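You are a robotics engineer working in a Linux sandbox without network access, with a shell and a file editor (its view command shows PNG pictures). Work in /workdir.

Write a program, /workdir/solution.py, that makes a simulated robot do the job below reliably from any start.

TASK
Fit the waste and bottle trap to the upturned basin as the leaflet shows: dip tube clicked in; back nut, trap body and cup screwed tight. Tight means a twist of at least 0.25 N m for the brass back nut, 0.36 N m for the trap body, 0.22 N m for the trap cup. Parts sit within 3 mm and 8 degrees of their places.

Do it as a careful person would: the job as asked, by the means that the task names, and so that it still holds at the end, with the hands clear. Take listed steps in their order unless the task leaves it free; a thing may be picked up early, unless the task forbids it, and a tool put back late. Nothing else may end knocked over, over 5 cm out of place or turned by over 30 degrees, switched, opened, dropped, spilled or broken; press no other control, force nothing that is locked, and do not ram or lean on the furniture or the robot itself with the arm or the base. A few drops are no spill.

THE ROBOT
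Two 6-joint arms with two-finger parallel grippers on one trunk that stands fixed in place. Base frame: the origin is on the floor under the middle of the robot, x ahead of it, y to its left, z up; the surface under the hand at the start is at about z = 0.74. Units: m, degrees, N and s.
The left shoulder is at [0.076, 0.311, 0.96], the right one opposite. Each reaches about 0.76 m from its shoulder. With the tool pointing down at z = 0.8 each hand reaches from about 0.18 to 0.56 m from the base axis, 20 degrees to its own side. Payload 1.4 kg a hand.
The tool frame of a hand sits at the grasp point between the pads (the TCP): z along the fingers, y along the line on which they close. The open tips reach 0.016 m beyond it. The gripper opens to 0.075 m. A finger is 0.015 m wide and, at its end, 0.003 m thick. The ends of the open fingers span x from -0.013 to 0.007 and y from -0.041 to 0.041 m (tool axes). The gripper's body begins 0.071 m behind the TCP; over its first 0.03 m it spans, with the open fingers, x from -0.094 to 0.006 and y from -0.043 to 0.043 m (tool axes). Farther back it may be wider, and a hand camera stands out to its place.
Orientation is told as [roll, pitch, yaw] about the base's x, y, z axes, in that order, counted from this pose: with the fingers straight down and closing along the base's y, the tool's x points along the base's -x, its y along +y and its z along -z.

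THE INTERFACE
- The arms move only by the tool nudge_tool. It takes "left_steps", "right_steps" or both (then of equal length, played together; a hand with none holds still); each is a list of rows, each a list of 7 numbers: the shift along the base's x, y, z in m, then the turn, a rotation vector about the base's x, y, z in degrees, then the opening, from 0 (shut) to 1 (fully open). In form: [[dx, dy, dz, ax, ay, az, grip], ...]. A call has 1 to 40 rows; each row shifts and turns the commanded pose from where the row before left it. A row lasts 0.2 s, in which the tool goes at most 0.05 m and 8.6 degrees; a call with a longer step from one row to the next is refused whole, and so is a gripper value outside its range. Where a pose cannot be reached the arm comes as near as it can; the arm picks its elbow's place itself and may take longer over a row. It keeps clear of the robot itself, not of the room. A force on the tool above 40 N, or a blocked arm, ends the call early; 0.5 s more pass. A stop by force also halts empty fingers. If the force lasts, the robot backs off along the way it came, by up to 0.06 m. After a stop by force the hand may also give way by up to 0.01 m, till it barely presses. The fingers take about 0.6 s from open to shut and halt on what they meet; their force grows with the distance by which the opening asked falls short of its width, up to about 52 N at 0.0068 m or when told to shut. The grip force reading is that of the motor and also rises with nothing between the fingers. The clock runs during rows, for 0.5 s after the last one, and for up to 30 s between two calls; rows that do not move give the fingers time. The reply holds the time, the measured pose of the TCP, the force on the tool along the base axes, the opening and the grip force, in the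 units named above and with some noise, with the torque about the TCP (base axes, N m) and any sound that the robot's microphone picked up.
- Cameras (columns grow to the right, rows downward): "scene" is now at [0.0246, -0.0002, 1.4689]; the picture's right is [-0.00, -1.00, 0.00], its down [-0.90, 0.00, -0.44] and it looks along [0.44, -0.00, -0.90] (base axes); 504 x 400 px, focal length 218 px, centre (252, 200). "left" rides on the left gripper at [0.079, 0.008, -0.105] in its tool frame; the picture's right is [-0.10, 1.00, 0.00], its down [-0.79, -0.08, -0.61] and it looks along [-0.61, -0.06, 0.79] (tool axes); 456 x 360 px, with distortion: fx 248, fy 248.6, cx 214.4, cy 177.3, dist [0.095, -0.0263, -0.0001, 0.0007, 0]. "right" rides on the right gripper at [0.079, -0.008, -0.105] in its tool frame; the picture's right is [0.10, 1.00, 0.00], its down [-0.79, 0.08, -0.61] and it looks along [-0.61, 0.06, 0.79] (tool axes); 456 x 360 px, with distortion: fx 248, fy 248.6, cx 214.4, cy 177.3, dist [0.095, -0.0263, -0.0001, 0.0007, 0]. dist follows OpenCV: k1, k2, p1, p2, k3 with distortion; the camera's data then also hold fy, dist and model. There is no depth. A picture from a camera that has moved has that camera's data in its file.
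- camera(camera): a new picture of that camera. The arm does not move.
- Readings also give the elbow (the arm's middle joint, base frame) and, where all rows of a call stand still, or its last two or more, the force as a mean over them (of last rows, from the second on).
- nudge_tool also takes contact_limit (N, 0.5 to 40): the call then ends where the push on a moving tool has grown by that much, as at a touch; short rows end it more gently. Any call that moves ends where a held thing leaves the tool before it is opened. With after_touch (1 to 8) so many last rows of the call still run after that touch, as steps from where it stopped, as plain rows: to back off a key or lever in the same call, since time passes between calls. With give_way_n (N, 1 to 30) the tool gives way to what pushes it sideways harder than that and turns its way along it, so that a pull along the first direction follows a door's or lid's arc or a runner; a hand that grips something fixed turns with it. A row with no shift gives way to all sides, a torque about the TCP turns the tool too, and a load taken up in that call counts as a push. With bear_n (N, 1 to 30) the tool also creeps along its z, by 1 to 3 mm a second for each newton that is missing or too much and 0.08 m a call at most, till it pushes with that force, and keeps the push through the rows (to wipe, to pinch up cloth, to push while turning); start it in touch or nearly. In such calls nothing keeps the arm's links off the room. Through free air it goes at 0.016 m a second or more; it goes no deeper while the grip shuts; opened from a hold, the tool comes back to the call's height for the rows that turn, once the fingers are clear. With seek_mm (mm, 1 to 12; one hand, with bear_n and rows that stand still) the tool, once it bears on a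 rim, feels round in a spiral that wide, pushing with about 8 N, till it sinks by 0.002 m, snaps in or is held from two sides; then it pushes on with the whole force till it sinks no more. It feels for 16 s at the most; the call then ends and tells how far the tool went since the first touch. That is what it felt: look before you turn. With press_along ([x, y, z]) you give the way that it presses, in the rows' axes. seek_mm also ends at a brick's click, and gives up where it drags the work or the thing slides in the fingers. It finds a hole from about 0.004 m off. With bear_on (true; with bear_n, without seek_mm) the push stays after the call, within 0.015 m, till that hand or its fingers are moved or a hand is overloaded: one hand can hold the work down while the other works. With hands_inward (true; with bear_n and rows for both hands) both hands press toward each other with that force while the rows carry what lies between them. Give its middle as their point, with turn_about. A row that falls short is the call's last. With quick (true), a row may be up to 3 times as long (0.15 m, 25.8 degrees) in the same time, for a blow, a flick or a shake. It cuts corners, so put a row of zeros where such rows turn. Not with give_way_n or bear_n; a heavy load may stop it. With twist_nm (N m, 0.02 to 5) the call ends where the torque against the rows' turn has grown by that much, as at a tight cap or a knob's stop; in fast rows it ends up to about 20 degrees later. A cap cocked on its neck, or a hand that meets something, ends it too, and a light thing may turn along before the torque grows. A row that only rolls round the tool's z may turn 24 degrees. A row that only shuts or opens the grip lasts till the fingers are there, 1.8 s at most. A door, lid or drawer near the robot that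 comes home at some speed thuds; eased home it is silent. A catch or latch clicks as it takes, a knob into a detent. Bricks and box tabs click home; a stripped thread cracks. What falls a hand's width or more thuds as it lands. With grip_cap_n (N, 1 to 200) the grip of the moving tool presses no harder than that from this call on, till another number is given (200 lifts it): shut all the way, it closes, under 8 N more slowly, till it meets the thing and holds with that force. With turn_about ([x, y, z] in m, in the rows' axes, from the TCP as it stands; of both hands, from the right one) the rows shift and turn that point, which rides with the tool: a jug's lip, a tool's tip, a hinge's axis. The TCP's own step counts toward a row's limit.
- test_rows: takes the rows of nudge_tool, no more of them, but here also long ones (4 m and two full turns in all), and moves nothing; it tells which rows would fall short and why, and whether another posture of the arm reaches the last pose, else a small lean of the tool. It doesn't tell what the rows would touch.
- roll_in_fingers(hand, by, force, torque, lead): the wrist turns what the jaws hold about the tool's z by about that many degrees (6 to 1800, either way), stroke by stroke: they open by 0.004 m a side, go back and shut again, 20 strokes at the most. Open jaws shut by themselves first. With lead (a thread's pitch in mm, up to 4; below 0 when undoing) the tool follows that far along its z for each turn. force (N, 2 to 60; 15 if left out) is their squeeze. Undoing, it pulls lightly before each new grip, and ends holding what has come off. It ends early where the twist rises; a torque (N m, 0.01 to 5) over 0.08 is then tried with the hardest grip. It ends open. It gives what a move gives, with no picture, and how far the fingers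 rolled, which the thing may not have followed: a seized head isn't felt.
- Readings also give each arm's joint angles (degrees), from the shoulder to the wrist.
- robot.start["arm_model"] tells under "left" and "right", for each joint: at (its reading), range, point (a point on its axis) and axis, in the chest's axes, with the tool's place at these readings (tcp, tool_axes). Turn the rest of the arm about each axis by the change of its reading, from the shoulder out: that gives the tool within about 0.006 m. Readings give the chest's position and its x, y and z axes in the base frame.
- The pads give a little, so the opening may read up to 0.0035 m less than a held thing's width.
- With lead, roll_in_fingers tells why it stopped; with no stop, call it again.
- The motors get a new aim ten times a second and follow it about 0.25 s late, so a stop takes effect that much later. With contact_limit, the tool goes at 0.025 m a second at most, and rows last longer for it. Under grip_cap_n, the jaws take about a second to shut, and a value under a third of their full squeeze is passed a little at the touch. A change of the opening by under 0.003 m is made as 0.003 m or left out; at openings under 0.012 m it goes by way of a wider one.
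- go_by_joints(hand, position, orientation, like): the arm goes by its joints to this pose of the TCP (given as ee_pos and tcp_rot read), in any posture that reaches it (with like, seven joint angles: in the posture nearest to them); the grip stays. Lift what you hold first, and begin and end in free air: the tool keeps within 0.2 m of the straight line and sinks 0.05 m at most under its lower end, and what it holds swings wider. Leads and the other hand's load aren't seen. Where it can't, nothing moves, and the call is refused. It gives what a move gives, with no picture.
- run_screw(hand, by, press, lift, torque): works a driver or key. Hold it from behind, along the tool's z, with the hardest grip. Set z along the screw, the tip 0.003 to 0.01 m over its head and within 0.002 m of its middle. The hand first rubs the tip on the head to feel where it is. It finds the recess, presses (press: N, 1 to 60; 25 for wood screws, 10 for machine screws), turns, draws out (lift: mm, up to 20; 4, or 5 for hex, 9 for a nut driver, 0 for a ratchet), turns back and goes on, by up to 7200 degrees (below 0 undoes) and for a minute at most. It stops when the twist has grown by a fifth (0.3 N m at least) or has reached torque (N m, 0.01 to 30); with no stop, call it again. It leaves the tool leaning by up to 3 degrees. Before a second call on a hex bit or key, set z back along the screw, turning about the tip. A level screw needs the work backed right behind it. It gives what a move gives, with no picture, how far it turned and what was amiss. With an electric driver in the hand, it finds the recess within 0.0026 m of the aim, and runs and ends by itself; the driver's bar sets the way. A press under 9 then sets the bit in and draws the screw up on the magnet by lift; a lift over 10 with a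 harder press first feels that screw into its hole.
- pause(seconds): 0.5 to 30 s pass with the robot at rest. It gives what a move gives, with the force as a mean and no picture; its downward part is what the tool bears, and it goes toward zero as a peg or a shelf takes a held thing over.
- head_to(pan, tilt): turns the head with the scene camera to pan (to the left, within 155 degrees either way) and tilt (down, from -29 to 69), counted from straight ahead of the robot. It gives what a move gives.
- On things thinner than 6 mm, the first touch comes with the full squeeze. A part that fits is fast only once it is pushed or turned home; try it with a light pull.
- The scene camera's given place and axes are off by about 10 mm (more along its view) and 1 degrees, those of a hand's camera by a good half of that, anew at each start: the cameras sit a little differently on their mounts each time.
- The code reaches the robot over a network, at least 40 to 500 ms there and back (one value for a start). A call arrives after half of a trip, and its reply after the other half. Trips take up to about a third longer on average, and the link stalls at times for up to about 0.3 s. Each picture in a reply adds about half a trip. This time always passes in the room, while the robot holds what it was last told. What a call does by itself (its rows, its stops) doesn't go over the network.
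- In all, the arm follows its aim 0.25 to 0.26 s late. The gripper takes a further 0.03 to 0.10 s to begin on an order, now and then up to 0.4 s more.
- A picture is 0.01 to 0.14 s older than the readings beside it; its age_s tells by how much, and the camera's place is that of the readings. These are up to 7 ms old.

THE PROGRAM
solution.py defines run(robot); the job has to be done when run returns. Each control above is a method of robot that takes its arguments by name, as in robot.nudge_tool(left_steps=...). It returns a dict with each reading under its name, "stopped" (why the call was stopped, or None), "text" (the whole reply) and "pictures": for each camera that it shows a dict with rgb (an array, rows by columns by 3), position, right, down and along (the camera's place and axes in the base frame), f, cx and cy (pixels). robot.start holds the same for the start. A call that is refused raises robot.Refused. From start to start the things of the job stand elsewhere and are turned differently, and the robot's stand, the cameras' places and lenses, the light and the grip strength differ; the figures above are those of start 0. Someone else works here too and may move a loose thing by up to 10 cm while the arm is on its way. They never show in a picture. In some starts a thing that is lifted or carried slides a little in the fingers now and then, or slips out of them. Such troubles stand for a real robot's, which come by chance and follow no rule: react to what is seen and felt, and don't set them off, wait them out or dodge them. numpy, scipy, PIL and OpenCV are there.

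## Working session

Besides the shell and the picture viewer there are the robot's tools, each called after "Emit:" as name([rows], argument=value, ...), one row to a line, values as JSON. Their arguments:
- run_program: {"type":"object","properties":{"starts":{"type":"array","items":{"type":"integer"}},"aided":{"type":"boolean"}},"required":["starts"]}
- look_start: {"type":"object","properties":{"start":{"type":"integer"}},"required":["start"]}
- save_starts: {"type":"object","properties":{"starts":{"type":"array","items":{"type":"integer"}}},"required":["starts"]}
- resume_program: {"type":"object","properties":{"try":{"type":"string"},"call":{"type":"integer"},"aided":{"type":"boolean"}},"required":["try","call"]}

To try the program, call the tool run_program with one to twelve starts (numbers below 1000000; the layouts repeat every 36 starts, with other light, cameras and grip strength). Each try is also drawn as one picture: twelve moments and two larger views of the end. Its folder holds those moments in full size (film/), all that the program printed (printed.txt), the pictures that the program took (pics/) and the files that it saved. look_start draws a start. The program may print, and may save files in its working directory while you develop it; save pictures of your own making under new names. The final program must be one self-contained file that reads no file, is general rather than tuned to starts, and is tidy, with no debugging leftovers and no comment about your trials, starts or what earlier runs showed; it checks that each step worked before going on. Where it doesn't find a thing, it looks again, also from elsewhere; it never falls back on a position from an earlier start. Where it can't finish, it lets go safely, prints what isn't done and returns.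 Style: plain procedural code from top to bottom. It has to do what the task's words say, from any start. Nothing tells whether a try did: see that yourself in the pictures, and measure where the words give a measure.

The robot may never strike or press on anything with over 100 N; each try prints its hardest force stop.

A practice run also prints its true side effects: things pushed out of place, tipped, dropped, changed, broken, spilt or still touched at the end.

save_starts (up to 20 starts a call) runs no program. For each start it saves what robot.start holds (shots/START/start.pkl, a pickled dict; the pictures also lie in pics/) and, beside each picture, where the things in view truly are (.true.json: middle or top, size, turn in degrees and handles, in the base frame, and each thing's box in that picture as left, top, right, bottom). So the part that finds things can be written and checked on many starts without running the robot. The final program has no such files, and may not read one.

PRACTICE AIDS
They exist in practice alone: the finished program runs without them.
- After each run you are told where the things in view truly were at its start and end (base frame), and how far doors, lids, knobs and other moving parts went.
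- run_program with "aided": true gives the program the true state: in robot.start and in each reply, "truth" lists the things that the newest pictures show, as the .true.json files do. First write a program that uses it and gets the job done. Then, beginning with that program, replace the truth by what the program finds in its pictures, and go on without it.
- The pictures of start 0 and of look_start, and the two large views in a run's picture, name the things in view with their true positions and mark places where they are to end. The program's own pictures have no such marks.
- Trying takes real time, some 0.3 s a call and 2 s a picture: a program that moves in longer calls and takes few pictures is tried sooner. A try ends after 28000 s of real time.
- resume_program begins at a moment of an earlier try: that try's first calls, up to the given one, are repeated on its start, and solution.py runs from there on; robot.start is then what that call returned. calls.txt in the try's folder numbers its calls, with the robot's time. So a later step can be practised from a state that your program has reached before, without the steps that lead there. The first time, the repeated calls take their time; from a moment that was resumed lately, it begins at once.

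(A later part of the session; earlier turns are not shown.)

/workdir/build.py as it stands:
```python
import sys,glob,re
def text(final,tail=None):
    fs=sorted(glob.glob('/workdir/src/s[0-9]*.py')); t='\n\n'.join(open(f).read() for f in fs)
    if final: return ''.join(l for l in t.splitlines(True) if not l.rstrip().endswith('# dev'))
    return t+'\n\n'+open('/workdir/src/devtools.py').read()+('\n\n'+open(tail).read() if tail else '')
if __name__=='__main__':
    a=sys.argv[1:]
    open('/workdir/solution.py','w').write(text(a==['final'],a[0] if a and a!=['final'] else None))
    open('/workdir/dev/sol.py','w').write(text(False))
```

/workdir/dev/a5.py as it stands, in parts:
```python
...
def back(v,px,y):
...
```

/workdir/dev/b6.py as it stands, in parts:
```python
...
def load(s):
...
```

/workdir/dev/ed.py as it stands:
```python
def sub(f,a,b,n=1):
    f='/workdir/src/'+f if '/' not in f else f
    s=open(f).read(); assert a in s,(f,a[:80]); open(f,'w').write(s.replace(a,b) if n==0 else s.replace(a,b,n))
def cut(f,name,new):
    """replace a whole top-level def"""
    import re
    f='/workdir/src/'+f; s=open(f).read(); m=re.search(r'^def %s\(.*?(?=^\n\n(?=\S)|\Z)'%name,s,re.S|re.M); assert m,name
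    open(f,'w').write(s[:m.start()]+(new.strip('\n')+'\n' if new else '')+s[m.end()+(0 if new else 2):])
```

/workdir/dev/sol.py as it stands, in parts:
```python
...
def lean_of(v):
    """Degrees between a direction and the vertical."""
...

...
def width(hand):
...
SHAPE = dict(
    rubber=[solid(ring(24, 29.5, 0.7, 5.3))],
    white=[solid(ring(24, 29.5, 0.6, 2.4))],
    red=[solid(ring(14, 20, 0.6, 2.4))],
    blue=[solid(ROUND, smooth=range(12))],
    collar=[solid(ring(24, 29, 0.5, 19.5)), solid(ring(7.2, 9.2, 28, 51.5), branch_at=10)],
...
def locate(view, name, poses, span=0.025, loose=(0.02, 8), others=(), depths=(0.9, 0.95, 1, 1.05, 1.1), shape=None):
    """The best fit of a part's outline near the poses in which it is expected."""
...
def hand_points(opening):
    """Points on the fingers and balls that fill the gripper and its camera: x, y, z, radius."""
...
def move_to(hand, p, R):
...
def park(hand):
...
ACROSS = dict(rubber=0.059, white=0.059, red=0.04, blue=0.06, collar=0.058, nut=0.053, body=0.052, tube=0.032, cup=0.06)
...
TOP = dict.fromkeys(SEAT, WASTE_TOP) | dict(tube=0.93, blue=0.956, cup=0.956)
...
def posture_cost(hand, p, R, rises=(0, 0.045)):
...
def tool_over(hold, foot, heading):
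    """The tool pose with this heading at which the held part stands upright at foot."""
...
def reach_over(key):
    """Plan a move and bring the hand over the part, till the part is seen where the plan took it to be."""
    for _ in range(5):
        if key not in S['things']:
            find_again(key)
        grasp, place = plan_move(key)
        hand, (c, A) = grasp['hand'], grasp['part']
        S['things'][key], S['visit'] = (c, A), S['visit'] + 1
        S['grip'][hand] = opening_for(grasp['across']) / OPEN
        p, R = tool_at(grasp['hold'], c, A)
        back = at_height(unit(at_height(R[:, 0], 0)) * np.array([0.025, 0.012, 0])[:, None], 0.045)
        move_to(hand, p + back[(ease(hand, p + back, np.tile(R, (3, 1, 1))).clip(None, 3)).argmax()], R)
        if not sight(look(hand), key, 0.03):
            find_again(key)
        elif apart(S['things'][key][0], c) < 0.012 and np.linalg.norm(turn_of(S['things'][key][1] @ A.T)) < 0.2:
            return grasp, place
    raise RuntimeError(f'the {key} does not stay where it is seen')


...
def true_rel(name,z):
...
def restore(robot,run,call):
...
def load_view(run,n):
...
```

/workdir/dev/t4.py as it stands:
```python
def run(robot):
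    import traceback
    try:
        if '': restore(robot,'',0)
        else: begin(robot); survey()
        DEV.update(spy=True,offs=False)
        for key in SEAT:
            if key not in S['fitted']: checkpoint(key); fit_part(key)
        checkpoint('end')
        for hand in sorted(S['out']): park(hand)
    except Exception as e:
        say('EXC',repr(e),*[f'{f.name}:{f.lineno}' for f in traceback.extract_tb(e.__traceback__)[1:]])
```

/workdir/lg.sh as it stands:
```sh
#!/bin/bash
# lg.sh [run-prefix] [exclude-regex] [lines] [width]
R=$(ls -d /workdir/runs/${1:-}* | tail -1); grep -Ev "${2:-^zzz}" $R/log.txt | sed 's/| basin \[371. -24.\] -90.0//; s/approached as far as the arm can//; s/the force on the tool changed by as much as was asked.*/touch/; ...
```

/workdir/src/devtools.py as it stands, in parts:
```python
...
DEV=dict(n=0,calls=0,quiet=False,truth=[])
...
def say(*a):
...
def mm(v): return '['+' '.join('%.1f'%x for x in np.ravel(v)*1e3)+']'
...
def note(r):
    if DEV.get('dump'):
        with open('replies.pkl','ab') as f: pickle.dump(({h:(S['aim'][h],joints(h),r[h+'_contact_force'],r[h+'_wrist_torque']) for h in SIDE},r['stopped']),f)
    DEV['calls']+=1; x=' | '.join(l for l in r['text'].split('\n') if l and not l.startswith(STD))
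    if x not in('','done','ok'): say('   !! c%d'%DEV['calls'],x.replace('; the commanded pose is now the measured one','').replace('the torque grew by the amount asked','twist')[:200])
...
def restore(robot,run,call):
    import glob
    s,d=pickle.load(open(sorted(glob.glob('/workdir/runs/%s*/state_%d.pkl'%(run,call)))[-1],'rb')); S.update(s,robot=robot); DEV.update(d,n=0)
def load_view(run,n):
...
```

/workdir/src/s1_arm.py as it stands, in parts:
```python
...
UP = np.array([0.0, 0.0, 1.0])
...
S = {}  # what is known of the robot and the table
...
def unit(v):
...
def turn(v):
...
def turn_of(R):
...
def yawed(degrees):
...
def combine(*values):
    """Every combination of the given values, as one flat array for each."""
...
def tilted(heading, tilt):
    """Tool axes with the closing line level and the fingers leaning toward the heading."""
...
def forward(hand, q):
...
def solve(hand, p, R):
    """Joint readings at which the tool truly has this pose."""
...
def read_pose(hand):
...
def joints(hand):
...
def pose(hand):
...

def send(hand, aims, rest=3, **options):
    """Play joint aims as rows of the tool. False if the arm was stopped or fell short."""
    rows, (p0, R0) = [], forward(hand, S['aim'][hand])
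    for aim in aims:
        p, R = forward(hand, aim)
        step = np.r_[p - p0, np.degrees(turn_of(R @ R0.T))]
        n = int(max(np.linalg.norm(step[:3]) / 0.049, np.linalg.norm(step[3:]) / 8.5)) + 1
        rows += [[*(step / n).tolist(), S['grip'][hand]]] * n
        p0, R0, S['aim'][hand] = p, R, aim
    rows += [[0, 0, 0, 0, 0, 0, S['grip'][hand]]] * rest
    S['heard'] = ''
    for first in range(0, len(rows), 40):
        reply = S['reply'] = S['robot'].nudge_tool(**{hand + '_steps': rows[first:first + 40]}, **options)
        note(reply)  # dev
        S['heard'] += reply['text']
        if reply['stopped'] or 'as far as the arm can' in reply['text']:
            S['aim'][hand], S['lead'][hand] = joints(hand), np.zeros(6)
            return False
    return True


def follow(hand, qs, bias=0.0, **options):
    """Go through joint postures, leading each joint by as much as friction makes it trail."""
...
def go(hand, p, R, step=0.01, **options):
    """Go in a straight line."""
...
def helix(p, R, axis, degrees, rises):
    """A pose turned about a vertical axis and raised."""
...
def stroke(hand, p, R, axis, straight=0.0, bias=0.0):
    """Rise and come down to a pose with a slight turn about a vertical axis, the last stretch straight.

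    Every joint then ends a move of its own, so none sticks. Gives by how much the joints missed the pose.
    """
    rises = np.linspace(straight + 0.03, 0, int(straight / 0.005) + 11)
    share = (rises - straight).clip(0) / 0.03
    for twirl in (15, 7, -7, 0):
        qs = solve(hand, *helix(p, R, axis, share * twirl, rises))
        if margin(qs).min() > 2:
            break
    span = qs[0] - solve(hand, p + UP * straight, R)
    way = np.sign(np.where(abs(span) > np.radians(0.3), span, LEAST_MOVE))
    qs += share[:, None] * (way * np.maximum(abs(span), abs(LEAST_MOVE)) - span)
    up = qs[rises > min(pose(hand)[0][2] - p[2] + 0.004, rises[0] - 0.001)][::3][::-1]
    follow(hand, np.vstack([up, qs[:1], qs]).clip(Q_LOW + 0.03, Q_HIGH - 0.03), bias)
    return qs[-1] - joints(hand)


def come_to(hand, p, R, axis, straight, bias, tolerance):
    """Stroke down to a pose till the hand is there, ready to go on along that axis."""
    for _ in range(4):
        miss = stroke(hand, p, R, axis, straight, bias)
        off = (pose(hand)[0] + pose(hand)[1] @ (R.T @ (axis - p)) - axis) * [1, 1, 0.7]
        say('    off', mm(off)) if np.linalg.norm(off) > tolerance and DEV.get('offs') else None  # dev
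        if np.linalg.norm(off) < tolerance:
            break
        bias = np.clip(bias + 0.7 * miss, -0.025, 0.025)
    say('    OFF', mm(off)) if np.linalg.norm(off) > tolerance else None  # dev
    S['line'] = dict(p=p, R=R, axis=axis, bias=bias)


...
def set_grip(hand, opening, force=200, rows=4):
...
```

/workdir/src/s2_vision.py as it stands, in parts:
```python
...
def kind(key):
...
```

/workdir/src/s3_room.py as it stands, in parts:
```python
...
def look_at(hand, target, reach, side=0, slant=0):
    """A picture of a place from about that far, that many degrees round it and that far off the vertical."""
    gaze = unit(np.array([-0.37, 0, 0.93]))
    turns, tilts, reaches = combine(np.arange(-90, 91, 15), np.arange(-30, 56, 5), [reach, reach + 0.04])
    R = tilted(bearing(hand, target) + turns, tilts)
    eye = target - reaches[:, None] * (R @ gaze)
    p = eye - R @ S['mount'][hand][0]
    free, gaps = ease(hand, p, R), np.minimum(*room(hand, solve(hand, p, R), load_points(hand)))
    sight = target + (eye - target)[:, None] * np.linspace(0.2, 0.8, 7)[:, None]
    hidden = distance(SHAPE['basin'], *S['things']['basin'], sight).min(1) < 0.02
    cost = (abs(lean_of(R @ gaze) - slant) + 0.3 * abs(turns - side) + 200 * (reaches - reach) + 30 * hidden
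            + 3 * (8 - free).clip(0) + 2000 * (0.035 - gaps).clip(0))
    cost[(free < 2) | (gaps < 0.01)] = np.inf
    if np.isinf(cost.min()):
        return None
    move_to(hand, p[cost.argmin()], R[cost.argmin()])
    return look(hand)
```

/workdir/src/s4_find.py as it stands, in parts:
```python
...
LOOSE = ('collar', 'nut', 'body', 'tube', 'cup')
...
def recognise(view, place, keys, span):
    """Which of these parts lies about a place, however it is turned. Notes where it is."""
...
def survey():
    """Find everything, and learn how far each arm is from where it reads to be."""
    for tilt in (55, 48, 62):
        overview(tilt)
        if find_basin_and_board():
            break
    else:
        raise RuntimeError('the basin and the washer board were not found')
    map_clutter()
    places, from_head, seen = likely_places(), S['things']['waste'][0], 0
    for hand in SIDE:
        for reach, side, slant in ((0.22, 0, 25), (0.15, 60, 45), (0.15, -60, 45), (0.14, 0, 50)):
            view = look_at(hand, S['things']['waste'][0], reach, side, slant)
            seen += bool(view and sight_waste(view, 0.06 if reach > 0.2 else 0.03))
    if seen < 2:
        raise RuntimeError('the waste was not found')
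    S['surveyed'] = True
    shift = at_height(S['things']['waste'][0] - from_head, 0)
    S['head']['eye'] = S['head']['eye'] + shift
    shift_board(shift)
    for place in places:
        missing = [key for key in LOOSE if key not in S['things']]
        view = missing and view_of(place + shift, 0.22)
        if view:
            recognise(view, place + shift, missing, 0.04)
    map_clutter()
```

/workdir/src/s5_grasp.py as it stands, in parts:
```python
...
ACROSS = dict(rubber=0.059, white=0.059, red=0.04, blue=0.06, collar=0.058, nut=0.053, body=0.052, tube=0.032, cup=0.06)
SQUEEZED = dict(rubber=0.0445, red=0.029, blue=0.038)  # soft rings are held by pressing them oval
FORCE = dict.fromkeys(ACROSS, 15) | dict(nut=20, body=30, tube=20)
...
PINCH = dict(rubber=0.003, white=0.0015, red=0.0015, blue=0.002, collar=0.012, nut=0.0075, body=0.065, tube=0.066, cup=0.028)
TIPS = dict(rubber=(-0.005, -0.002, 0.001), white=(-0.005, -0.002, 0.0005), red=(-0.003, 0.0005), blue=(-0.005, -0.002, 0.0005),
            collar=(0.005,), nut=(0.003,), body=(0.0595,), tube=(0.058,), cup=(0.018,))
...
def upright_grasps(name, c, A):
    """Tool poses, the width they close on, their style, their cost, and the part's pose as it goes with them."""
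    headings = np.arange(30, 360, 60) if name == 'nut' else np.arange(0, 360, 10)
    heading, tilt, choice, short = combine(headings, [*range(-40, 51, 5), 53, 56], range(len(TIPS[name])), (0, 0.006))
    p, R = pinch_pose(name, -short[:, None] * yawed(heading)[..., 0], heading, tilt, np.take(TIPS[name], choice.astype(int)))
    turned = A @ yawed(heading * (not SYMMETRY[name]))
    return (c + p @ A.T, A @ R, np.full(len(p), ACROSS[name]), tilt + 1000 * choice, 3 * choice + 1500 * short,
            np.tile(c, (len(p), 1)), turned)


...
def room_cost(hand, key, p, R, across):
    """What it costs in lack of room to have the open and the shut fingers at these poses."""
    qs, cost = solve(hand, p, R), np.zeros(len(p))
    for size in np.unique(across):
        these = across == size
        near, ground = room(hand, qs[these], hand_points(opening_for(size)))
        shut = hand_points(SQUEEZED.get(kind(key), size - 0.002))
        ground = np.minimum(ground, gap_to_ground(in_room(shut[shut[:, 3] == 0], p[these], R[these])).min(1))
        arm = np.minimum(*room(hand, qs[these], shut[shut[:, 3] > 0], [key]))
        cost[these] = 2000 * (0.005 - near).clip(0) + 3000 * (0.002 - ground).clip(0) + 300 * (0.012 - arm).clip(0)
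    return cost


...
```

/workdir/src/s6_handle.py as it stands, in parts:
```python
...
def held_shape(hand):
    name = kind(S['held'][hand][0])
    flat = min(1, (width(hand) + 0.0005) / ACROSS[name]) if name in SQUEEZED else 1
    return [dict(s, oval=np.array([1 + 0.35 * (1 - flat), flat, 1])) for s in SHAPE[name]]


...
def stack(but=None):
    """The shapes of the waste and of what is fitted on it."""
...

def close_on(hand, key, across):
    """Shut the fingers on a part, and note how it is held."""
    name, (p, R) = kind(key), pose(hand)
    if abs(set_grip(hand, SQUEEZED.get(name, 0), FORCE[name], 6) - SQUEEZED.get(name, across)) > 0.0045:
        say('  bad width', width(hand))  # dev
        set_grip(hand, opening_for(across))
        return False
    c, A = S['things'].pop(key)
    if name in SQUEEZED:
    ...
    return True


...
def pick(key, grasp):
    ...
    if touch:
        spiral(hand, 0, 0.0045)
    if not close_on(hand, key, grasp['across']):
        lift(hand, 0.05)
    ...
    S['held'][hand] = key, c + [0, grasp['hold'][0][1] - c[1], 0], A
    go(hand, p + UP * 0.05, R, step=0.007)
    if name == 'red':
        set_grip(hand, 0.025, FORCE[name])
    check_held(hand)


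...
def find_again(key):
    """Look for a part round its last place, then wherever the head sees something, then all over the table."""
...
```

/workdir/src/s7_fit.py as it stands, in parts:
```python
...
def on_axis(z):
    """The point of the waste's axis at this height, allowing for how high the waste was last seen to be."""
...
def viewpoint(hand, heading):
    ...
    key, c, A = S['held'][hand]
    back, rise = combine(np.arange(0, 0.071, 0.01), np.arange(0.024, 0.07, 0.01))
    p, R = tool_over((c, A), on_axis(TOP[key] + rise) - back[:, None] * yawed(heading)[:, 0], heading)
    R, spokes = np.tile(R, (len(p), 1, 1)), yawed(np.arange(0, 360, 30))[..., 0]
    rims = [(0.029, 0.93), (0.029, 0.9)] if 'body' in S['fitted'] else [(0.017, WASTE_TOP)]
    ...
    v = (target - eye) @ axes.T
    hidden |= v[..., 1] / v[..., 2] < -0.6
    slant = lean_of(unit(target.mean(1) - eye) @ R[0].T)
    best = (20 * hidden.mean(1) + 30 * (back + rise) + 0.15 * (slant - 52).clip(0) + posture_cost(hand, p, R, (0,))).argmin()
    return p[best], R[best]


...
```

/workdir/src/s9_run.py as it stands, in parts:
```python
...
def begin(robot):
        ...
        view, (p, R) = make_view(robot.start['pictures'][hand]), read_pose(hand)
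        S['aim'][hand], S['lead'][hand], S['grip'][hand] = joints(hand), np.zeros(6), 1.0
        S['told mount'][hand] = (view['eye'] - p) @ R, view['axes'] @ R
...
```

View /workdir/dev/z.png

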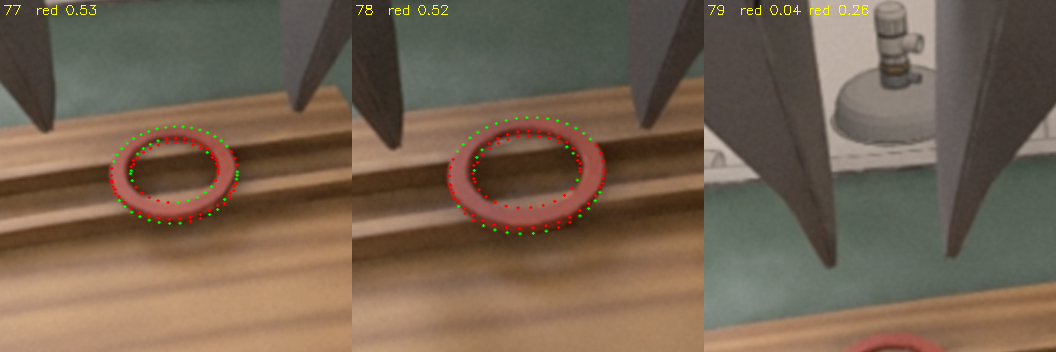

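```bash
cd /workdir && python3 - <<'EOF'
import sys; sys.path.insert(0,'dev')
from ed import *
sub('s5_grasp.py',"SQUEEZED = dict(rubber=0.0445, red=0.029, blue=0.038)  # soft rings are held by pressing them oval",
"SQUEEZED = dict(rubber=0.0445, red=0.024, blue=0.038)  # soft rings are held by pressing them oval\nPAST_RAILS = 0.029  # fingers that reach down beside the rails shut no farther")
sub('s5_grasp.py',"red=(-0.003, 0.0005)","red=(-0.005, -0.002, 0.0005)")
sub('s5_grasp.py',"tilt + 1000 * choice, 3 * choice + 1500 * short","tilt + 1000 * choice, 4 * choice + 1500 * short")
sub('s5_grasp.py',"shut = hand_points(SQUEEZED.get(kind(key), size - 0.002))","shut = hand_points(max(SQUEEZED.get(kind(key), size - 0.002), PAST_RAILS + 0.002))")
sub('s6_handle.py',"def close_on(hand, key, across):","def close_on(hand, key, across, least=0.0):")
sub('s6_handle.py',"    if abs(set_grip(hand, SQUEEZED.get(name, 0), FORCE[name], 6) - SQUEEZED.get(name, across)) > 0.0045:",
"    opening = max(SQUEEZED[name], least) if name in SQUEEZED else 0\n    if abs(set_grip(hand, opening, FORCE[name], 6) - (opening or across)) > 0.0045:")
sub('s6_handle.py',"    if not close_on(hand, key, grasp['across']):","    if not close_on(hand, key, grasp['across'], 0 if touch else PAST_RAILS):")
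sub('s6_handle.py',"""    go(hand, p + UP * 0.05, R, step=0.007)
    if name == 'red':
        set_grip(hand, 0.025, FORCE[name])
""","""    if name == 'red' and not touch:
        go(hand, p + UP * 0.009, R, step=0.005, rest=0)
        set_grip(hand, SQUEEZED[name], FORCE[name])
    go(hand, p + UP * 0.05, R, step=0.007)
""")
sub('s1_arm.py',"    say('    OFF', mm(off)) if","    say('    OFF', mm(off), np.degrees(bias).round(1)) if")
sub('s1_arm.py',"    return qs[-1] - joints(hand)\n","    dump('strokes', (hand, qs[-1], qs[-1] - joints(hand), bias + 0 * span, span, straight, twirl, p - pose(hand)[0]))  # dev\n    return qs[-1] - joints(hand)\n")
sub('s4_find.py',"    for place in places:\n        missing","    for place in places[:len(LOOSE) + 1]:\n        missing")
sub('s4_find.py',"            recognise(view, place + shift, missing, 0.04)\n","            recognise(view, place + shift, missing, 0.04)\n    for key in LOOSE:\n        if key not in S['things']:\n            find_again(key)\n")
open('src/devtools.py','a').write('''def dump(name,x):
    if not DEV['quiet']:
        with open(name+'.pkl','ab') as f: pickle.dump(x,f)
def undump(run,name):
    import glob
    out=[]
    for fn in sorted(glob.glob('/workdir/runs/%s*/%s.pkl'%(run,name))):
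        with open(fn,'rb') as f:
            while True:
                try: out.append(pickle.load(f))
                except EOFError: break
    return out
''')
EOF
./mk.sh 053 273; python3 - <<'EOF'
import pickle
s,d=pickle.load(open('/workdir/runs/053_start35/state_273.pkl','rb')); print(sorted(s['things']))
EOF
```

```text
['basin', 'blue', 'body', 'collar', 'first rubber', 'nut', 'red', 'second rubber', 'tube', 'waste', 'white']
```

Emit:
resume_program(try="053_start35", call=273, aided=true)

```text
start 35: the program ran to its end; ended at 1170 s after 79 calls; force stops 0; side effects: trap body is still touched; picture: runs/054_start35/film.png
truly, at the start (base frame, m): upturned steel basin middle [0.364, -0.079, 0.806], turned -177.0 degrees; thick rubber washer middle [0.33, 0.306, 0.757], turned -86.0 degrees; grey overflow collar middle [0.258, -0.29, 0.75], turned 87.0 degrees; thick rubber washer middle [0.343, 0.127, 0.757], turned -86.0 degrees; white plastic washer middle [0.336, 0.216, 0.755], turned -86.0 degrees; small red washer middle [0.432, 0.173, 0.755], turned -86.0 degrees; blue sealing ring middle [0.424, 0.273, 0.756], turned -86.0 degrees; brass back nut middle [0.276, -0.501, 0.745], turned -49.0 degrees; trap body middle [0.306, -0.385, 0.766], turned 179.0 degrees; grey dip tube middle [0.429, -0.564, 0.756], turned -142.0 degrees; trap cup middle [0.456, -0.352, 0.764], turned -154.0 degrees; washer board middle [0.382, 0.22, 0.747], turned -86.0 degrees
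truly, at the end (base frame, m): upturned steel basin middle [0.365, -0.079, 0.806], turned -177.0 degrees; thick rubber washer middle [0.365, -0.079, 0.839], turned -81.0 degrees; grey overflow collar middle [0.37, -0.069, 0.826], turned 61.0 degrees; thick rubber washer middle [0.365, -0.079, 0.813], turned -124.0 degrees; white plastic washer middle [0.365, -0.079, 0.843], turned -98.0 degrees; small red washer middle [0.365, -0.079, 0.87], turned -26.0 degrees; blue sealing ring middle [0.424, 0.273, 0.756], turned -86.0 degrees; brass back nut middle [0.365, -0.079, 0.85], turned 66.0 degrees; trap body middle [0.288, -0.063, 0.991], turned 76.0 degrees; grey dip tube middle [0.429, -0.564, 0.756], turned -142.0 degrees; trap cup middle [0.529, -0.288, 0.764], turned -153.0 degrees; thread tape spool middle [0.35, 0.72, 0.748], turned -90.0 degrees; washer board middle [0.382, 0.22, 0.747], turned -86.0 degrees
```

```bash
cd /workdir && ./lg.sh '' 'zzz' 100 170
```

```text
== red call 273 t902
 plan red left cost 3/3 tilt 15 hd -71
  seen 1 red 0.76 1.00 raw z 754.1 lean 1.4 [438.4 165.1 754.0] {off 6 -8 1 y-86/-90}
  seen 2 red 0.67 1.00 raw z 753.3 lean 2.4 [438.9 165.2 754.0] {off 7 -8 0 y-86/-90}
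  held 3 0.34 [-0.1 -0.1 4.8] tip 1.0 w 24.1 
  held 4 0.45 [-1.2 0.1 3.2] tip 1.2 w 24.1 
  waste 4 left 1.00 [371.8 -83.8 872.4] b 0.71
    spy 5 lined {-5 0 883 t3 y-26} foot 877.2
    spy 6 red {-4 1 872 t5 y-26} foot 870.0
  waste 7 left 1.00 [371.9 -81.5 871.9] b 0.72
 seated red 7 True 0.63 [-0.1 0.3 1.0] lean 1.5 {0 0 870 t0 y-26} 
== body call 313 t1035
 plan body right cost 2/1 tilt -40 hd 113 -> [360.0 -440.0] up
  seen 8 body 0.78 1.00 raw z 771.3 lean 90.0 [324.7 -388.7 769.4] {off 5 -3 0 y179/88}
  seen 9 body 0.67 0.99 raw z 769.9 lean 89.5 [324.9 -389.4 769.6] {off 5 -4 0 y179/88}
    OFF [-1.2 -0.3 -1.4] [ 0.  -0.1  0.9 -0.5  0.1  0.3]
  held 10 0.63 [-0.1 -0.4 -0.1] tip 0.3 w 50.8 
  held 11 0.66 [0.1 0.0 -0.1] tip 0.1 w 50.8 
 plan body right cost 0/0 tilt 15 hd -0
  seen 12 body 0.73 1.00 raw z 742.2 lean 0.3 [364.9 -444.6 740.0] {off 5 -6 -1 y45/44}
  seen 13 body 0.69 1.00 raw z 741.2 lean 0.3 [364.0 -445.4 739.9] {off 4 -7 -1 y45/44}
  held 14 0.73 [-0.8 -0.5 -2.3] tip 0.2 w 50.8 
  held 15 0.68 [0.0 0.1 0.1] tip 0.2 w 50.8 
  waste 15 right 0.07 [371.9 -81.5 871.9] b 0.25
 find stack again
  waste 16 right 0.21 [371.9 -81.5 871.9] b 0.25
  waste 17 right 0.12 [371.9 -81.5 871.9] b 0.25
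  waste 18 right 0.13 [371.9 -81.5 871.9] b 0.25
EXC RuntimeError('the waste was not found again') fit_part:1831 start_thread:1683 aim:1571 find_stack_again:1533
352 1169.5 s camera
```

```bash
cd /workdir && python3 dev/show.py 054 3 1.0 0 15 16 17 3 4 5r
```

```text
(no output)
```

View /workdir/dev/z.png

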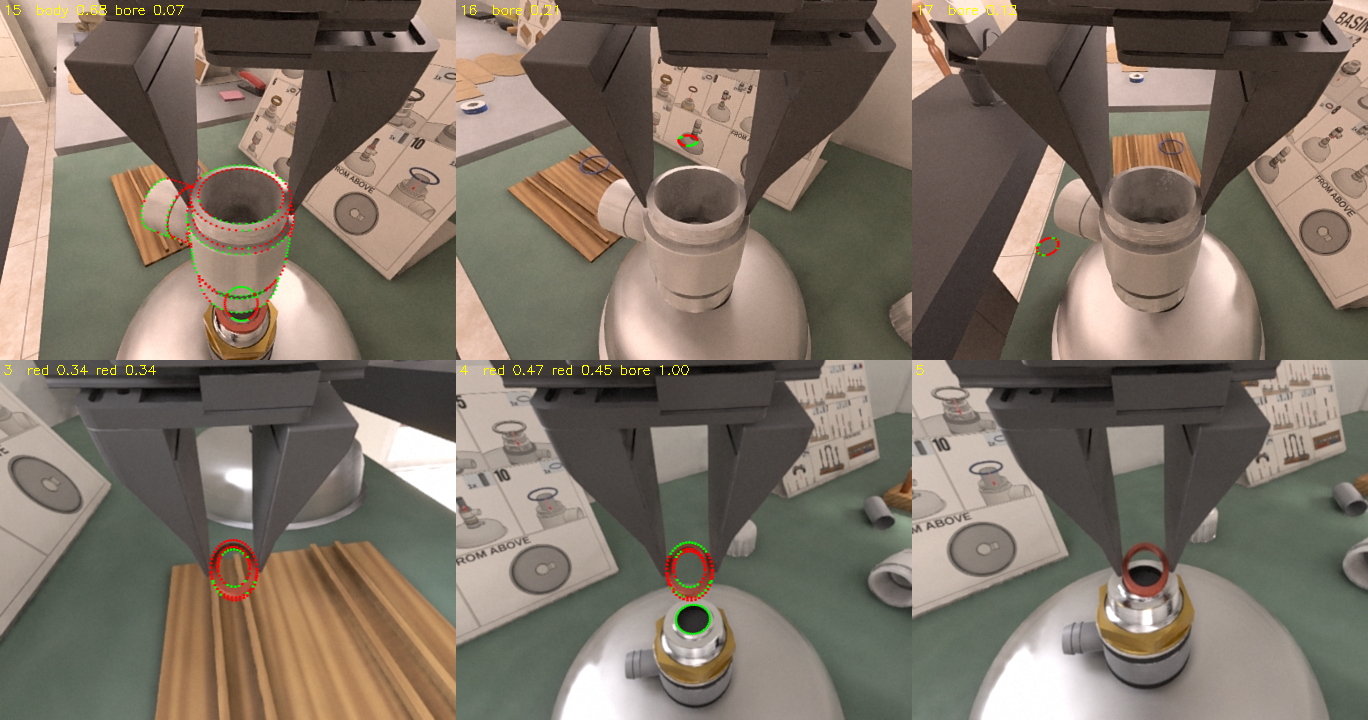

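```bash
cd /workdir/dev && cat > e3.py <<'EOF'
from sol import *
DEV['quiet']='print'
for n in (4,5):
    v=load_view('054',n); key,c,A=S['held']['left']; p,R=v['p'],v['R']
    own=dict(v,eye=(v['eye']-p)@R,axes=v['axes']@R)
    ax=S['things']['waste'][0]
    print(n,'true',true_rel('red',0.88),'w',width('left') if 'reply' in S else '')
    for sx,sy in ((1.14,.61),(1.07,.61),(1.0,.61),(1.14,.56),(1.07,.56),(1.0,.56),(1.2,.66),(1.1,.66)):
        sh=[dict(s,oval=np.array([sx,sy,1])) for s in SHAPE['red']]
        f=locate(own,'red',[(c,A)],0.008,(0.01,5),[],(0.94,0.97,1,1.03),sh)
        print('  ',sx,sy,'%.2f'%f['match'],mm(p+R@f['c']+UP*0.0015-ax*[1,1,0]),'lean %.1f'%lean_of((R@f['A'])[:,2]))
v=load_view('054',4); im=cv2.resize(v['rgb'][110:200,180:270][::-1,::-1,::-1],None,fx=5,fy=5,interpolation=cv2.INTER_CUBIC); cv2.imwrite('z.png',im)
EOF
python3 e3.py
```

```text
4 true {-8 5 927 t1 y-26} w 
   1.14 0.61 0.46 [-3.7 0.8 924.5] lean 2.3
   1.07 0.61 0.47 [-4.0 1.0 924.6] lean 0.5
   1.0 0.61 0.40 [-4.6 1.4 925.9] lean 1.0
   1.14 0.56 0.40 [-7.7 3.2 928.7] lean 4.0
   1.07 0.56 0.42 [-9.0 4.2 930.1] lean 2.2
   1.0 0.56 0.35 [-9.1 4.2 931.0] lean 1.9
   1.2 0.66 0.47 [-2.6 -0.4 923.2] lean 4.3
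   1.1 0.66 0.50 [-3.6 0.3 924.1] lean 1.1
5 true {-5 0 883 t3 y-26} w 
   1.14 0.61 0.50 [1.2 -0.8 878.7] lean 1.9
   1.07 0.61 0.52 [0.5 -0.4 879.3] lean 0.6
   1.0 0.61 0.52 [-0.7 0.3 880.3] lean 3.2
   1.14 0.56 0.45 [-4.2 2.7 884.2] lean 4.0
   1.07 0.56 0.48 [-5.4 3.4 885.3] lean 2.3
   1.0 0.56 0.51 [-5.5 3.5 885.3] lean 0.6
   1.2 0.66 0.56 [7.4 -4.8 872.5] lean 1.3
   1.1 0.66 0.52 [5.8 -3.8 873.8] lean 2.0
```

View /workdir/dev/z.png

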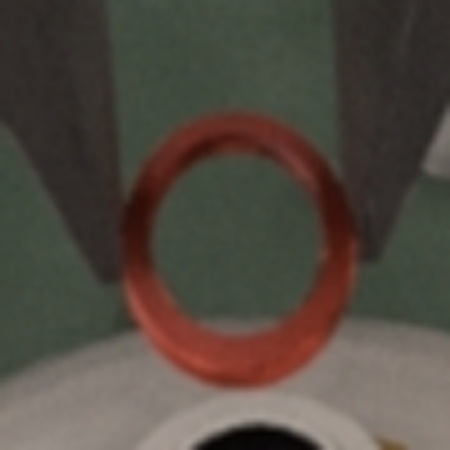

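```bash
cd /workdir && python3 - <<'EOF'
import sys; sys.path.insert(0,'dev')
from ed import *
sub('s6_handle.py',"    flat = min(1, (width(hand) + 0.0005) / ACROSS[name]) if name in SQUEEZED else 1\n",
"    flat = min(1, (width(hand) + (-0.0006 if name == 'red' else 0.0005)) / ACROSS[name]) if name in SQUEEZED else 1\n")
sub('s3_room.py',"    gaze = unit(np.array([-0.37, 0, 0.93]))\n","    gaze = unit(np.array([-0.25, 0.45, 0.93] if hand in S['held'] else [-0.37, 0, 0.93]))\n")
sub('s7_fit.py',"""    back, rise = combine(np.arange(0, 0.071, 0.01), np.arange(0.024, 0.07, 0.01))
    p, R = tool_over((c, A), on_axis(TOP[key] + rise) - back[:, None] * yawed(heading)[:, 0], heading)
""","""    shifts = np.stack(combine(np.arange(-0.07, 0.021, 0.01), np.arange(-0.06, 0.061, 0.015), np.arange(0.024, 0.07, 0.01)), 1)
    p, R = tool_over((c, A), on_axis(TOP[key]) + shifts @ yawed(heading).T, heading)
""")
sub('s7_fit.py',"""    best = (20 * hidden.mean(1) + 30 * (back + rise) + 0.15 * (slant - 52).clip(0) + posture_cost(hand, p, R, (0,))).argmin()
""","""    cost = 20 * hidden.mean(1) + 30 * np.linalg.norm(shifts, axis=1) + 0.15 * (slant - 52).clip(0)
    best = (cost + posture_cost(hand, p, R, (0,))).argmin()
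    say('    viewpoint', mm(shifts[best]), 'hidden %.2f slant %.0f' % (hidden[best].mean(), slant[best])) if key in ('body', 'tube', 'blue', 'cup') else None  # dev
""")
sub('s7_fit.py',"    hidden |= v[..., 1] / v[..., 2] < -0.6\n","    hidden |= (v[..., 1] / v[..., 2] < -0.62) | (abs(target[..., 1]) > width(hand) / 2) & (v[..., 1] / v[..., 2] > -0.15)\n")
EOF
grep -n "viewpoint" -A22 src/s7_fit.py | sed -n 1,22p | cut -c1-150 >/dev/null; ./mk.sh 054 313
```

```text
(no output)
```

Emit:
resume_program(try="054_start35", call=313, aided=true)

```text
start 35: the program ran to its end; ended at 1697 s after 171 calls; force stops 0; side effects: trap dip is still touched; picture: runs/055_start35/film.png
truly, at the start (base frame, m): upturned steel basin middle [0.364, -0.079, 0.806], turned -177.0 degrees; thick rubber washer middle [0.33, 0.306, 0.757], turned -86.0 degrees; grey overflow collar middle [0.258, -0.29, 0.75], turned 87.0 degrees; thick rubber washer middle [0.343, 0.127, 0.757], turned -86.0 degrees; white plastic washer middle [0.336, 0.216, 0.755], turned -86.0 degrees; small red washer middle [0.432, 0.173, 0.755], turned -86.0 degrees; blue sealing ring middle [0.424, 0.273, 0.756], turned -86.0 degrees; brass back nut middle [0.276, -0.501, 0.745], turned -49.0 degrees; trap body middle [0.306, -0.385, 0.766], turned 179.0 degrees; grey dip tube middle [0.429, -0.564, 0.756], turned -142.0 degrees; trap cup middle [0.456, -0.352, 0.764], turned -154.0 degrees; washer board middle [0.382, 0.22, 0.747], turned -86.0 degrees
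truly, at the end (base frame, m): upturned steel basin middle [0.362, -0.078, 0.806], turned -179.0 degrees; thick rubber washer middle [0.362, -0.078, 0.839], turned -83.0 degrees; grey overflow collar middle [0.367, -0.068, 0.826], turned 59.0 degrees; thick rubber washer middle [0.362, -0.078, 0.813], turned -126.0 degrees; white plastic washer middle [0.362, -0.078, 0.843], turned -100.0 degrees; small red washer middle [0.361, -0.078, 0.87], turned -29.0 degrees; blue sealing ring middle [0.424, 0.273, 0.756], turned -86.0 degrees; brass back nut middle [0.362, -0.078, 0.85], turned 64.0 degrees; trap body middle [0.367, -0.091, 0.895], turned -67.0 degrees; grey dip tube middle [0.341, -0.106, 0.944], turned -51.0 degrees; trap cup middle [0.529, -0.288, 0.764], turned -153.0 degrees; washer board middle [0.382, 0.22, 0.747], turned -86.0 degrees; trap leaflet middle [0.683, 0.125, 0.873], turned -88.0 degrees; thread tape spool middle [0.35, 0.72, 0.748], turned -90.0 degrees
```

```bash
cd /workdir && ./lg.sh '' '  seen ' 100 170
```

```text
== body call 313 t1035
 plan body right cost 2/1 tilt -40 hd 113 -> [360.0 -440.0] up
  held 3 0.65 [0.6 0.6 -0.3] tip 0.9 w 50.8 
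  held 4 0.65 [-0.0 0.0 0.1] tip 0.2 w 50.8 
 plan body right cost 0/0 tilt 15 hd -0
  held 7 0.73 [-0.5 -0.5 -2.1] tip 0.3 w 50.8 
    viewpoint [10.0 -45.0 24.0] hidden 0.00 slant 31
  held 8 0.73 [4.2 0.1 0.9] tip 3.2 w 50.8 
  waste 8 right 1.00 [370.4 -81.7 872.0] b 0.23
    spy 9 lined {-8 11 908 t0 y128} foot 875.8
    spy 10 on 3.1 {-7 13 903 t0 y116} foot 870.6
    spy 11 turned {9 11 903 t0 y51} foot 869.2
  held 12 0.68 [-0.5 0.1 0.1] tip 0.5 w 50.8 
    pulled up 2.1
 screwing body 0.0 right tilt 15 from 100 to -19
    OFF [1.8 1.2 2.6] [ 0.8 -0.1  1.4 -1.4 -0.2  1.4]
    OFF [-2.3 -2.2 -1.2] [ 1.2 -0.   1.2 -1.4 -0.2  1.4]
    OFF [-1.3 -1.3 1.7] [ 1.3  0.1  1.4 -1.4  0.   1.4]
    twist free 0.13 0.43 0.52 0.72
  tight after 1195 z 860.7 free 0.16 0.14 0.09 0.13 0.13 0.14 0.19 0.11 0.11 0.85
 seated body 24 True 0.63 [-1.8 0.2 2.7] lean 0.0 {5 -13 895 t0 y-67} 
== tube call 443 t1534
 plan tube right cost 2/0 tilt 40 hd -14 -> [380.0 -520.0] up
    OFF [-1.5 1.0 -0.9] [ 0.3  1.1  1.4 -1.4  0.5  1.4]
  held 27 0.69 [-3.2 1.3 1.6] tip 1.5 w 31.3 
   way score -0.006
  held 28 0.67 [0.3 0.0 -0.1] tip 0.2 w 31.3 
    OFF [2.7 -2.6 3.7] [-0.   0.   1.4 -1.4 -0.4  0.7]
 plan tube right cost 0/0 tilt 20 hd -0
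    OFF [3.6 -1.9 4.2] [ 0.4  0.1  1.4 -1.4  0.2  1.4]
  held 31 0.46 [-2.3 -0.5 -1.8] tip 0.3 w 31.3 
    viewpoint [-20.0 -60.0 24.0] hidden 0.00 slant 37
  held 32 0.65 [-0.4 0.3 2.1] tip 1.0 w 31.3 
  stack 32 0.59 [-3.9 2.2 3.2] lean 0.5
    OFF [-3.1 -7.7 3.1] [ 1.2  0.2  1.4 -1.4  0.3  1.4]
    spy 33 lined {-17 -28 946 t138 y-41} foot 894.4
    lowered, held up 10.4 w 31.0
EXC RuntimeError('the tube does not go down') fit_part:1840 click_tube:1650 lower:1599
484 1696.9 s nudge_tool
```

```bash
cd /workdir && cat > dev/t5.py <<'EOF'
def run(robot):
    restore(robot,'053',47); h='right'
    move_to(h,np.array([0.35,-0.3,0.95]),tilted(0,15)); park('left')
    def rep(tag,rows,n,**o):
        p0,R0=read_pose(h)
        for _ in range(n): S['reply']=robot.nudge_tool(right_steps=rows,**o)
        p,R=read_pose(h); say(tag,mm(p-p0),np.degrees(turn_of(R@R0.T)).round(1),S['reply']['stopped'])
    Z=[[0]*6+[1]]
    rep('prime',[[0,0,0.01,0,0,3,1]]*2+Z*3,1)
    rep('dz .04 x400=16',[[0,0,0.00004,0,0,0,1]]*40,10)
    rep('az .04 x200=8',[[0,0,0,0,0,0.04,1]]*40,5)
    c=np.array([0.35,-0.3,0.95]); R=tilted(60,15)
    S['aim'][h]=joints(h); move_to(h,c,R)
    for tag,o in (('plain',{}),('twist',dict(twist_nm=0.6)),('grip',None)):
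        for k in range(4):
            q=solve(h,*helix(c,R,c+[0.003,0,0],np.linspace(0,-120,38),np.linspace(0,-0.0008,38)))
            follow(h,q,**(o or {})); 
            if o is None: set_grip(h,0.03,20); set_grip(h,0.07)
            follow(h,q[::-3]); m=stroke(h,c,R,c)
            if k in (0,3): say(tag,k,np.degrees(m).round(1),mm(c-pose(h)[0]))
EOF
python3 build.py dev/t5.py
```

```text
(no output)
```

Emit:
resume_program(try="053_start35", call=47)

```text
start 35: the program ran to its end; ended at 559 s after 75 calls; force stops 0; side effects: none; picture: runs/056_start35/film.png
truly, at the start (base frame, m): upturned steel basin middle [0.364, -0.079, 0.806], turned -177.0 degrees; thick rubber washer middle [0.33, 0.306, 0.757], turned -86.0 degrees; grey overflow collar middle [0.258, -0.29, 0.75], turned 87.0 degrees; thick rubber washer middle [0.343, 0.127, 0.757], turned -86.0 degrees; white plastic washer middle [0.336, 0.216, 0.755], turned -86.0 degrees; small red washer middle [0.432, 0.173, 0.755], turned -86.0 degrees; blue sealing ring middle [0.424, 0.273, 0.756], turned -86.0 degrees; brass back nut middle [0.276, -0.501, 0.745], turned -49.0 degrees; trap body middle [0.306, -0.385, 0.766], turned 179.0 degrees; grey dip tube middle [0.429, -0.564, 0.756], turned -142.0 degrees; trap cup middle [0.456, -0.352, 0.764], turned -154.0 degrees; washer board middle [0.382, 0.22, 0.747], turned -86.0 degrees
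truly, at the end (base frame, m): upturned steel basin middle [0.364, -0.079, 0.806], turned -177.0 degrees; thick rubber washer middle [0.33, 0.306, 0.757], turned -86.0 degrees; grey overflow collar middle [0.258, -0.29, 0.75], turned 87.0 degrees; thick rubber washer middle [0.343, 0.127, 0.757], turned -86.0 degrees; white plastic washer middle [0.336, 0.216, 0.755], turned -86.0 degrees; small red washer middle [0.432, 0.173, 0.755], turned -86.0 degrees; blue sealing ring middle [0.424, 0.273, 0.756], turned -86.0 degrees; brass back nut middle [0.276, -0.501, 0.745], turned -49.0 degrees; trap body middle [0.306, -0.385, 0.766], turned 179.0 degrees; grey dip tube middle [0.429, -0.564, 0.756], turned -142.0 degrees; trap cup middle [0.529, -0.288, 0.764], turned -153.0 degrees; blue taped plastic pipe middle [0.368, -0.665, 0.792], turned -90.0 degrees; long copper pipe middle [0.432, -0.665, 0.804], turned -90.0 degrees; thread tape spool middle [0.35, 0.72, 0.748], turned -90.0 degrees
```

```bash
cd /workdir && ./lg.sh '' '  seen ' 100 170
```

```text
prime [-10.2 -2.4 9.5] [-0.7  2.4  4.3] None
dz .04 x400=16 [3.3 1.5 7.1] [ 0.1 -1.4  0.6] None
az .04 x200=8 [0.2 0.8 0.7] [-0.3 -0.5  7.6] None
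plain 0 [-0.   0.6 -0.  -0.7  0.3  0.8] [2.4 -0.5 -2.4]
plain 3 [-0.2 -0.1  1.4 -1.7  0.3  0.4] [0.1 -1.7 -5.9]
twist 0 [-0.1  0.2  1.4 -1.8  0.8  0.7] [0.5 -2.4 -7.3]
twist 3 [-0.3  0.   2.7 -2.4  1.   0.4] [-2.4 -4.2 -12.0]
grip 0 [-0.3 -0.4  2.9 -2.4  0.7  0.1] [-3.3 -3.8 -11.1]
grip 3 [-0.4 -0.3  3.4 -2.6  0.8 -0.3] [-4.6 -4.3 -13.6]
122 559.3 s nudge_tool
```

```bash
cd /workdir && python3 - <<'EOF'
import sys; sys.path.insert(0,'dev')
from ed import *
cut('s1_arm.py','send','''
def send(hand, aims, rest=3, **options):
    """Play joint aims as rows of the tool, in whole tenths of a mm. False if the arm was stopped or fell short."""
    rows = []
    for aim in aims:
        (p0, R0), (p, R) = S['sent'][hand], forward(hand, aim)
        shift, rotation = p - p0, np.degrees(turn_of(R @ R0.T))
        n = int(max(np.linalg.norm(shift) / 0.049, np.linalg.norm(rotation) / 8.5)) + 1
        shift, rotation = np.round(shift / n, 4), np.round(rotation / n, 2)
        rows += [[*shift.tolist(), *rotation.tolist(), S['grip'][hand]]] * n
        S['sent'][hand] = p0 + n * shift, turn(np.radians(n * rotation)) @ R0
    rows += [[0, 0, 0, 0, 0, 0, S['grip'][hand]]] * rest
    S['heard'] = ''
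    for first in range(0, len(rows), 40):
        reply = S['reply'] = S['robot'].nudge_tool(**{hand + '_steps': rows[first:first + 40]}, **options)
        note(reply)  # dev
        S['heard'] += reply['text']
        if reply['stopped'] or 'as far as the arm can' in reply['text']:
            S['sent'][hand], S['lead'][hand] = read_pose(hand), np.zeros(6)
            return False
    return True
''')
sub('s9_run.py',"aim={}","sent={}")
sub('s9_run.py',"S['aim'][hand], S['lead'][hand], S['grip'][hand] = joints(hand),","S['sent'][hand], S['lead'][hand], S['grip'][hand] = (p, R),")
sub('devtools.py',"(S['aim'][h],","(S['sent'][h],")
sub('devtools.py',"S.update(s,robot=robot);","S.update(s,robot=robot); S.setdefault('sent',{h:forward(h,q) for h,q in S.get('aim',{}).items()});")
EOF
python3 - <<'EOF'
s=open('/workdir/dev/t5.py').read()
s=s.replace("    rep('prime'","    #").replace("    rep('dz","    #").replace("    rep('az","    #").replace("S['aim'][h]=joints(h); ","").replace(",('grip',None)","").replace("range(4)","range(5)").replace("(0,3)","(0,4)")
open('/workdir/dev/t5.py','w').write(s)
EOF
python3 build.py dev/t5.py
```

```text
(no output)
```

Emit:
resume_program(try="053_start35", call=47)

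```text
start 35: the program ran to its end; ended at 363 s after 43 calls; force stops 0; side effects: none; picture: runs/057_start35/film.png
truly, at the start (base frame, m): upturned steel basin middle [0.364, -0.079, 0.806], turned -177.0 degrees; thick rubber washer middle [0.33, 0.306, 0.757], turned -86.0 degrees; grey overflow collar middle [0.258, -0.29, 0.75], turned 87.0 degrees; thick rubber washer middle [0.343, 0.127, 0.757], turned -86.0 degrees; white plastic washer middle [0.336, 0.216, 0.755], turned -86.0 degrees; small red washer middle [0.432, 0.173, 0.755], turned -86.0 degrees; blue sealing ring middle [0.424, 0.273, 0.756], turned -86.0 degrees; brass back nut middle [0.276, -0.501, 0.745], turned -49.0 degrees; trap body middle [0.306, -0.385, 0.766], turned 179.0 degrees; grey dip tube middle [0.429, -0.564, 0.756], turned -142.0 degrees; trap cup middle [0.456, -0.352, 0.764], turned -154.0 degrees; washer board middle [0.382, 0.22, 0.747], turned -86.0 degrees
truly, at the end (base frame, m): upturned steel basin middle [0.364, -0.079, 0.806], turned -177.0 degrees; thick rubber washer middle [0.33, 0.306, 0.757], turned -86.0 degrees; grey overflow collar middle [0.258, -0.29, 0.75], turned 87.0 degrees; thick rubber washer middle [0.343, 0.127, 0.757], turned -86.0 degrees; white plastic washer middle [0.336, 0.216, 0.755], turned -86.0 degrees; small red washer middle [0.432, 0.173, 0.755], turned -86.0 degrees; blue sealing ring middle [0.424, 0.273, 0.756], turned -86.0 degrees; brass back nut middle [0.276, -0.501, 0.745], turned -49.0 degrees; trap body middle [0.306, -0.385, 0.766], turned 179.0 degrees; grey dip tube middle [0.429, -0.564, 0.756], turned -142.0 degrees; trap cup middle [0.529, -0.288, 0.764], turned -153.0 degrees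; blue taped plastic pipe middle [0.368, -0.665, 0.792], turned -90.0 degrees; long copper pipe middle [0.432, -0.665, 0.804], turned -90.0 degrees; thread tape spool middle [0.35, 0.72, 0.748], turned -90.0 degrees; red taped copper pipe middle [0.368, -0.715, 0.792], turned -90.0 degrees
```

```bash
cd /workdir && ./lg.sh '' '  seen ' 100 170
```

```text
plain 0 [-0.1  0.1  0.   0.1 -0.4 -0.4] [-0.2 0.6 -0.5]
plain 4 [0.1 0.  0.  0.2 0.1 0.1] [-1.0 -0.0 -0.4]
twist 0 [-0.1  0.1 -0.1  0.4 -0.3 -0.1] [-1.0 0.1 0.2]
twist 4 [-0.1  0.1  0.2 -0.   0.  -0.2] [-0.7 -0.6 -1.3]
90 363.2 s nudge_tool
```

```bash
cd /workdir; ./mk.sh
```

```text
(no output)
```

Emit:
run_program(starts=[35], aided=true)

```text
start 35: the program ran to its end; ended at 310 s after 101 calls; force stops 0; side effects: trap basin is still touched; trap rubber0 is still touched; picture: runs/058_start35/film.png
truly, at the start (base frame, m): upturned steel basin middle [0.364, -0.079, 0.806], turned -177.0 degrees; thick rubber washer middle [0.33, 0.306, 0.757], turned -86.0 degrees; grey overflow collar middle [0.258, -0.29, 0.75], turned 87.0 degrees; thick rubber washer middle [0.343, 0.127, 0.757], turned -86.0 degrees; white plastic washer middle [0.336, 0.216, 0.755], turned -86.0 degrees; small red washer middle [0.432, 0.173, 0.755], turned -86.0 degrees; blue sealing ring middle [0.424, 0.273, 0.756], turned -86.0 degrees; brass back nut middle [0.276, -0.501, 0.745], turned -49.0 degrees; trap body middle [0.306, -0.385, 0.766], turned 179.0 degrees; grey dip tube middle [0.429, -0.564, 0.756], turned -142.0 degrees; trap cup middle [0.456, -0.352, 0.764], turned -154.0 degrees; washer board middle [0.382, 0.22, 0.747], turned -86.0 degrees
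truly, at the end (base frame, m): upturned steel basin middle [0.364, -0.079, 0.806], turned -177.0 degrees; thick rubber washer middle [0.365, -0.077, 0.878], turned -61.0 degrees; grey overflow collar middle [0.37, -0.07, 0.826], turned 57.0 degrees; thick rubber washer middle [0.364, -0.079, 0.813], turned -122.0 degrees; brass back nut middle [0.276, -0.501, 0.745], turned -49.0 degrees; trap body middle [0.306, -0.385, 0.766], turned 179.0 degrees; grey dip tube middle [0.429, -0.564, 0.756], turned -142.0 degrees; trap cup middle [0.456, -0.352, 0.764], turned -154.0 degrees; washer board middle [0.382, 0.22, 0.747], turned -86.0 degrees; blue taped plastic pipe middle [0.368, -0.665, 0.792], turned -90.0 degrees; trap leaflet middle [0.683, 0.125, 0.873], turned -88.0 degrees; red taped copper pipe middle [0.368, -0.715, 0.792], turned -90.0 degrees; long copper pipe middle [0.432, -0.665, 0.804], turned -90.0 degrees; long plastic pipe middle [0.432, -0.715, 0.804], turned -90.0 degrees; grey blanking plug middle [0.368, -0.765, 0.769], turned -90.0 degrees
```

```bash
cd /workdir && ./lg.sh '' 'mount|waste [0-9]|  seen |lowered| plan |held .*tip [0-4]\.|down' 100 170
```

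```text
basin [372.0 -84.0 872.0] 1.98 board [384.4 212.3 740.0] 94 0.06
== first rubber call 31 t89
    OFF [-1.2 0.5 -0.4] [-0.2 -0.  -0.1  0.2 -0.2  0.1]
    spy 19 lined {-2 -3 886 t3 y-98} foot 881.6
 seated first rubber 22 True 0.79 [-1.1 -0.6 0.3] lean 0.7 {0 0 813 t0 y-122} 
== collar call 57 t168
    spy 27 lined {-1 11 885 t1 y87} foot 875.5
 seated collar 30 True 0.76 [-0.5 0.4 -0.3] lean 0.9 {6 9 826 t0 y57} 
== second rubber call 81 t234
    OFF [-1.1 1.4 -0.6] [-0.   0.  -0.3  0.3  0.   0.1]
    spy 35 lined {-4 3 882 t4 y-56} foot 878.7
101 309.4 s nudge_tool
```

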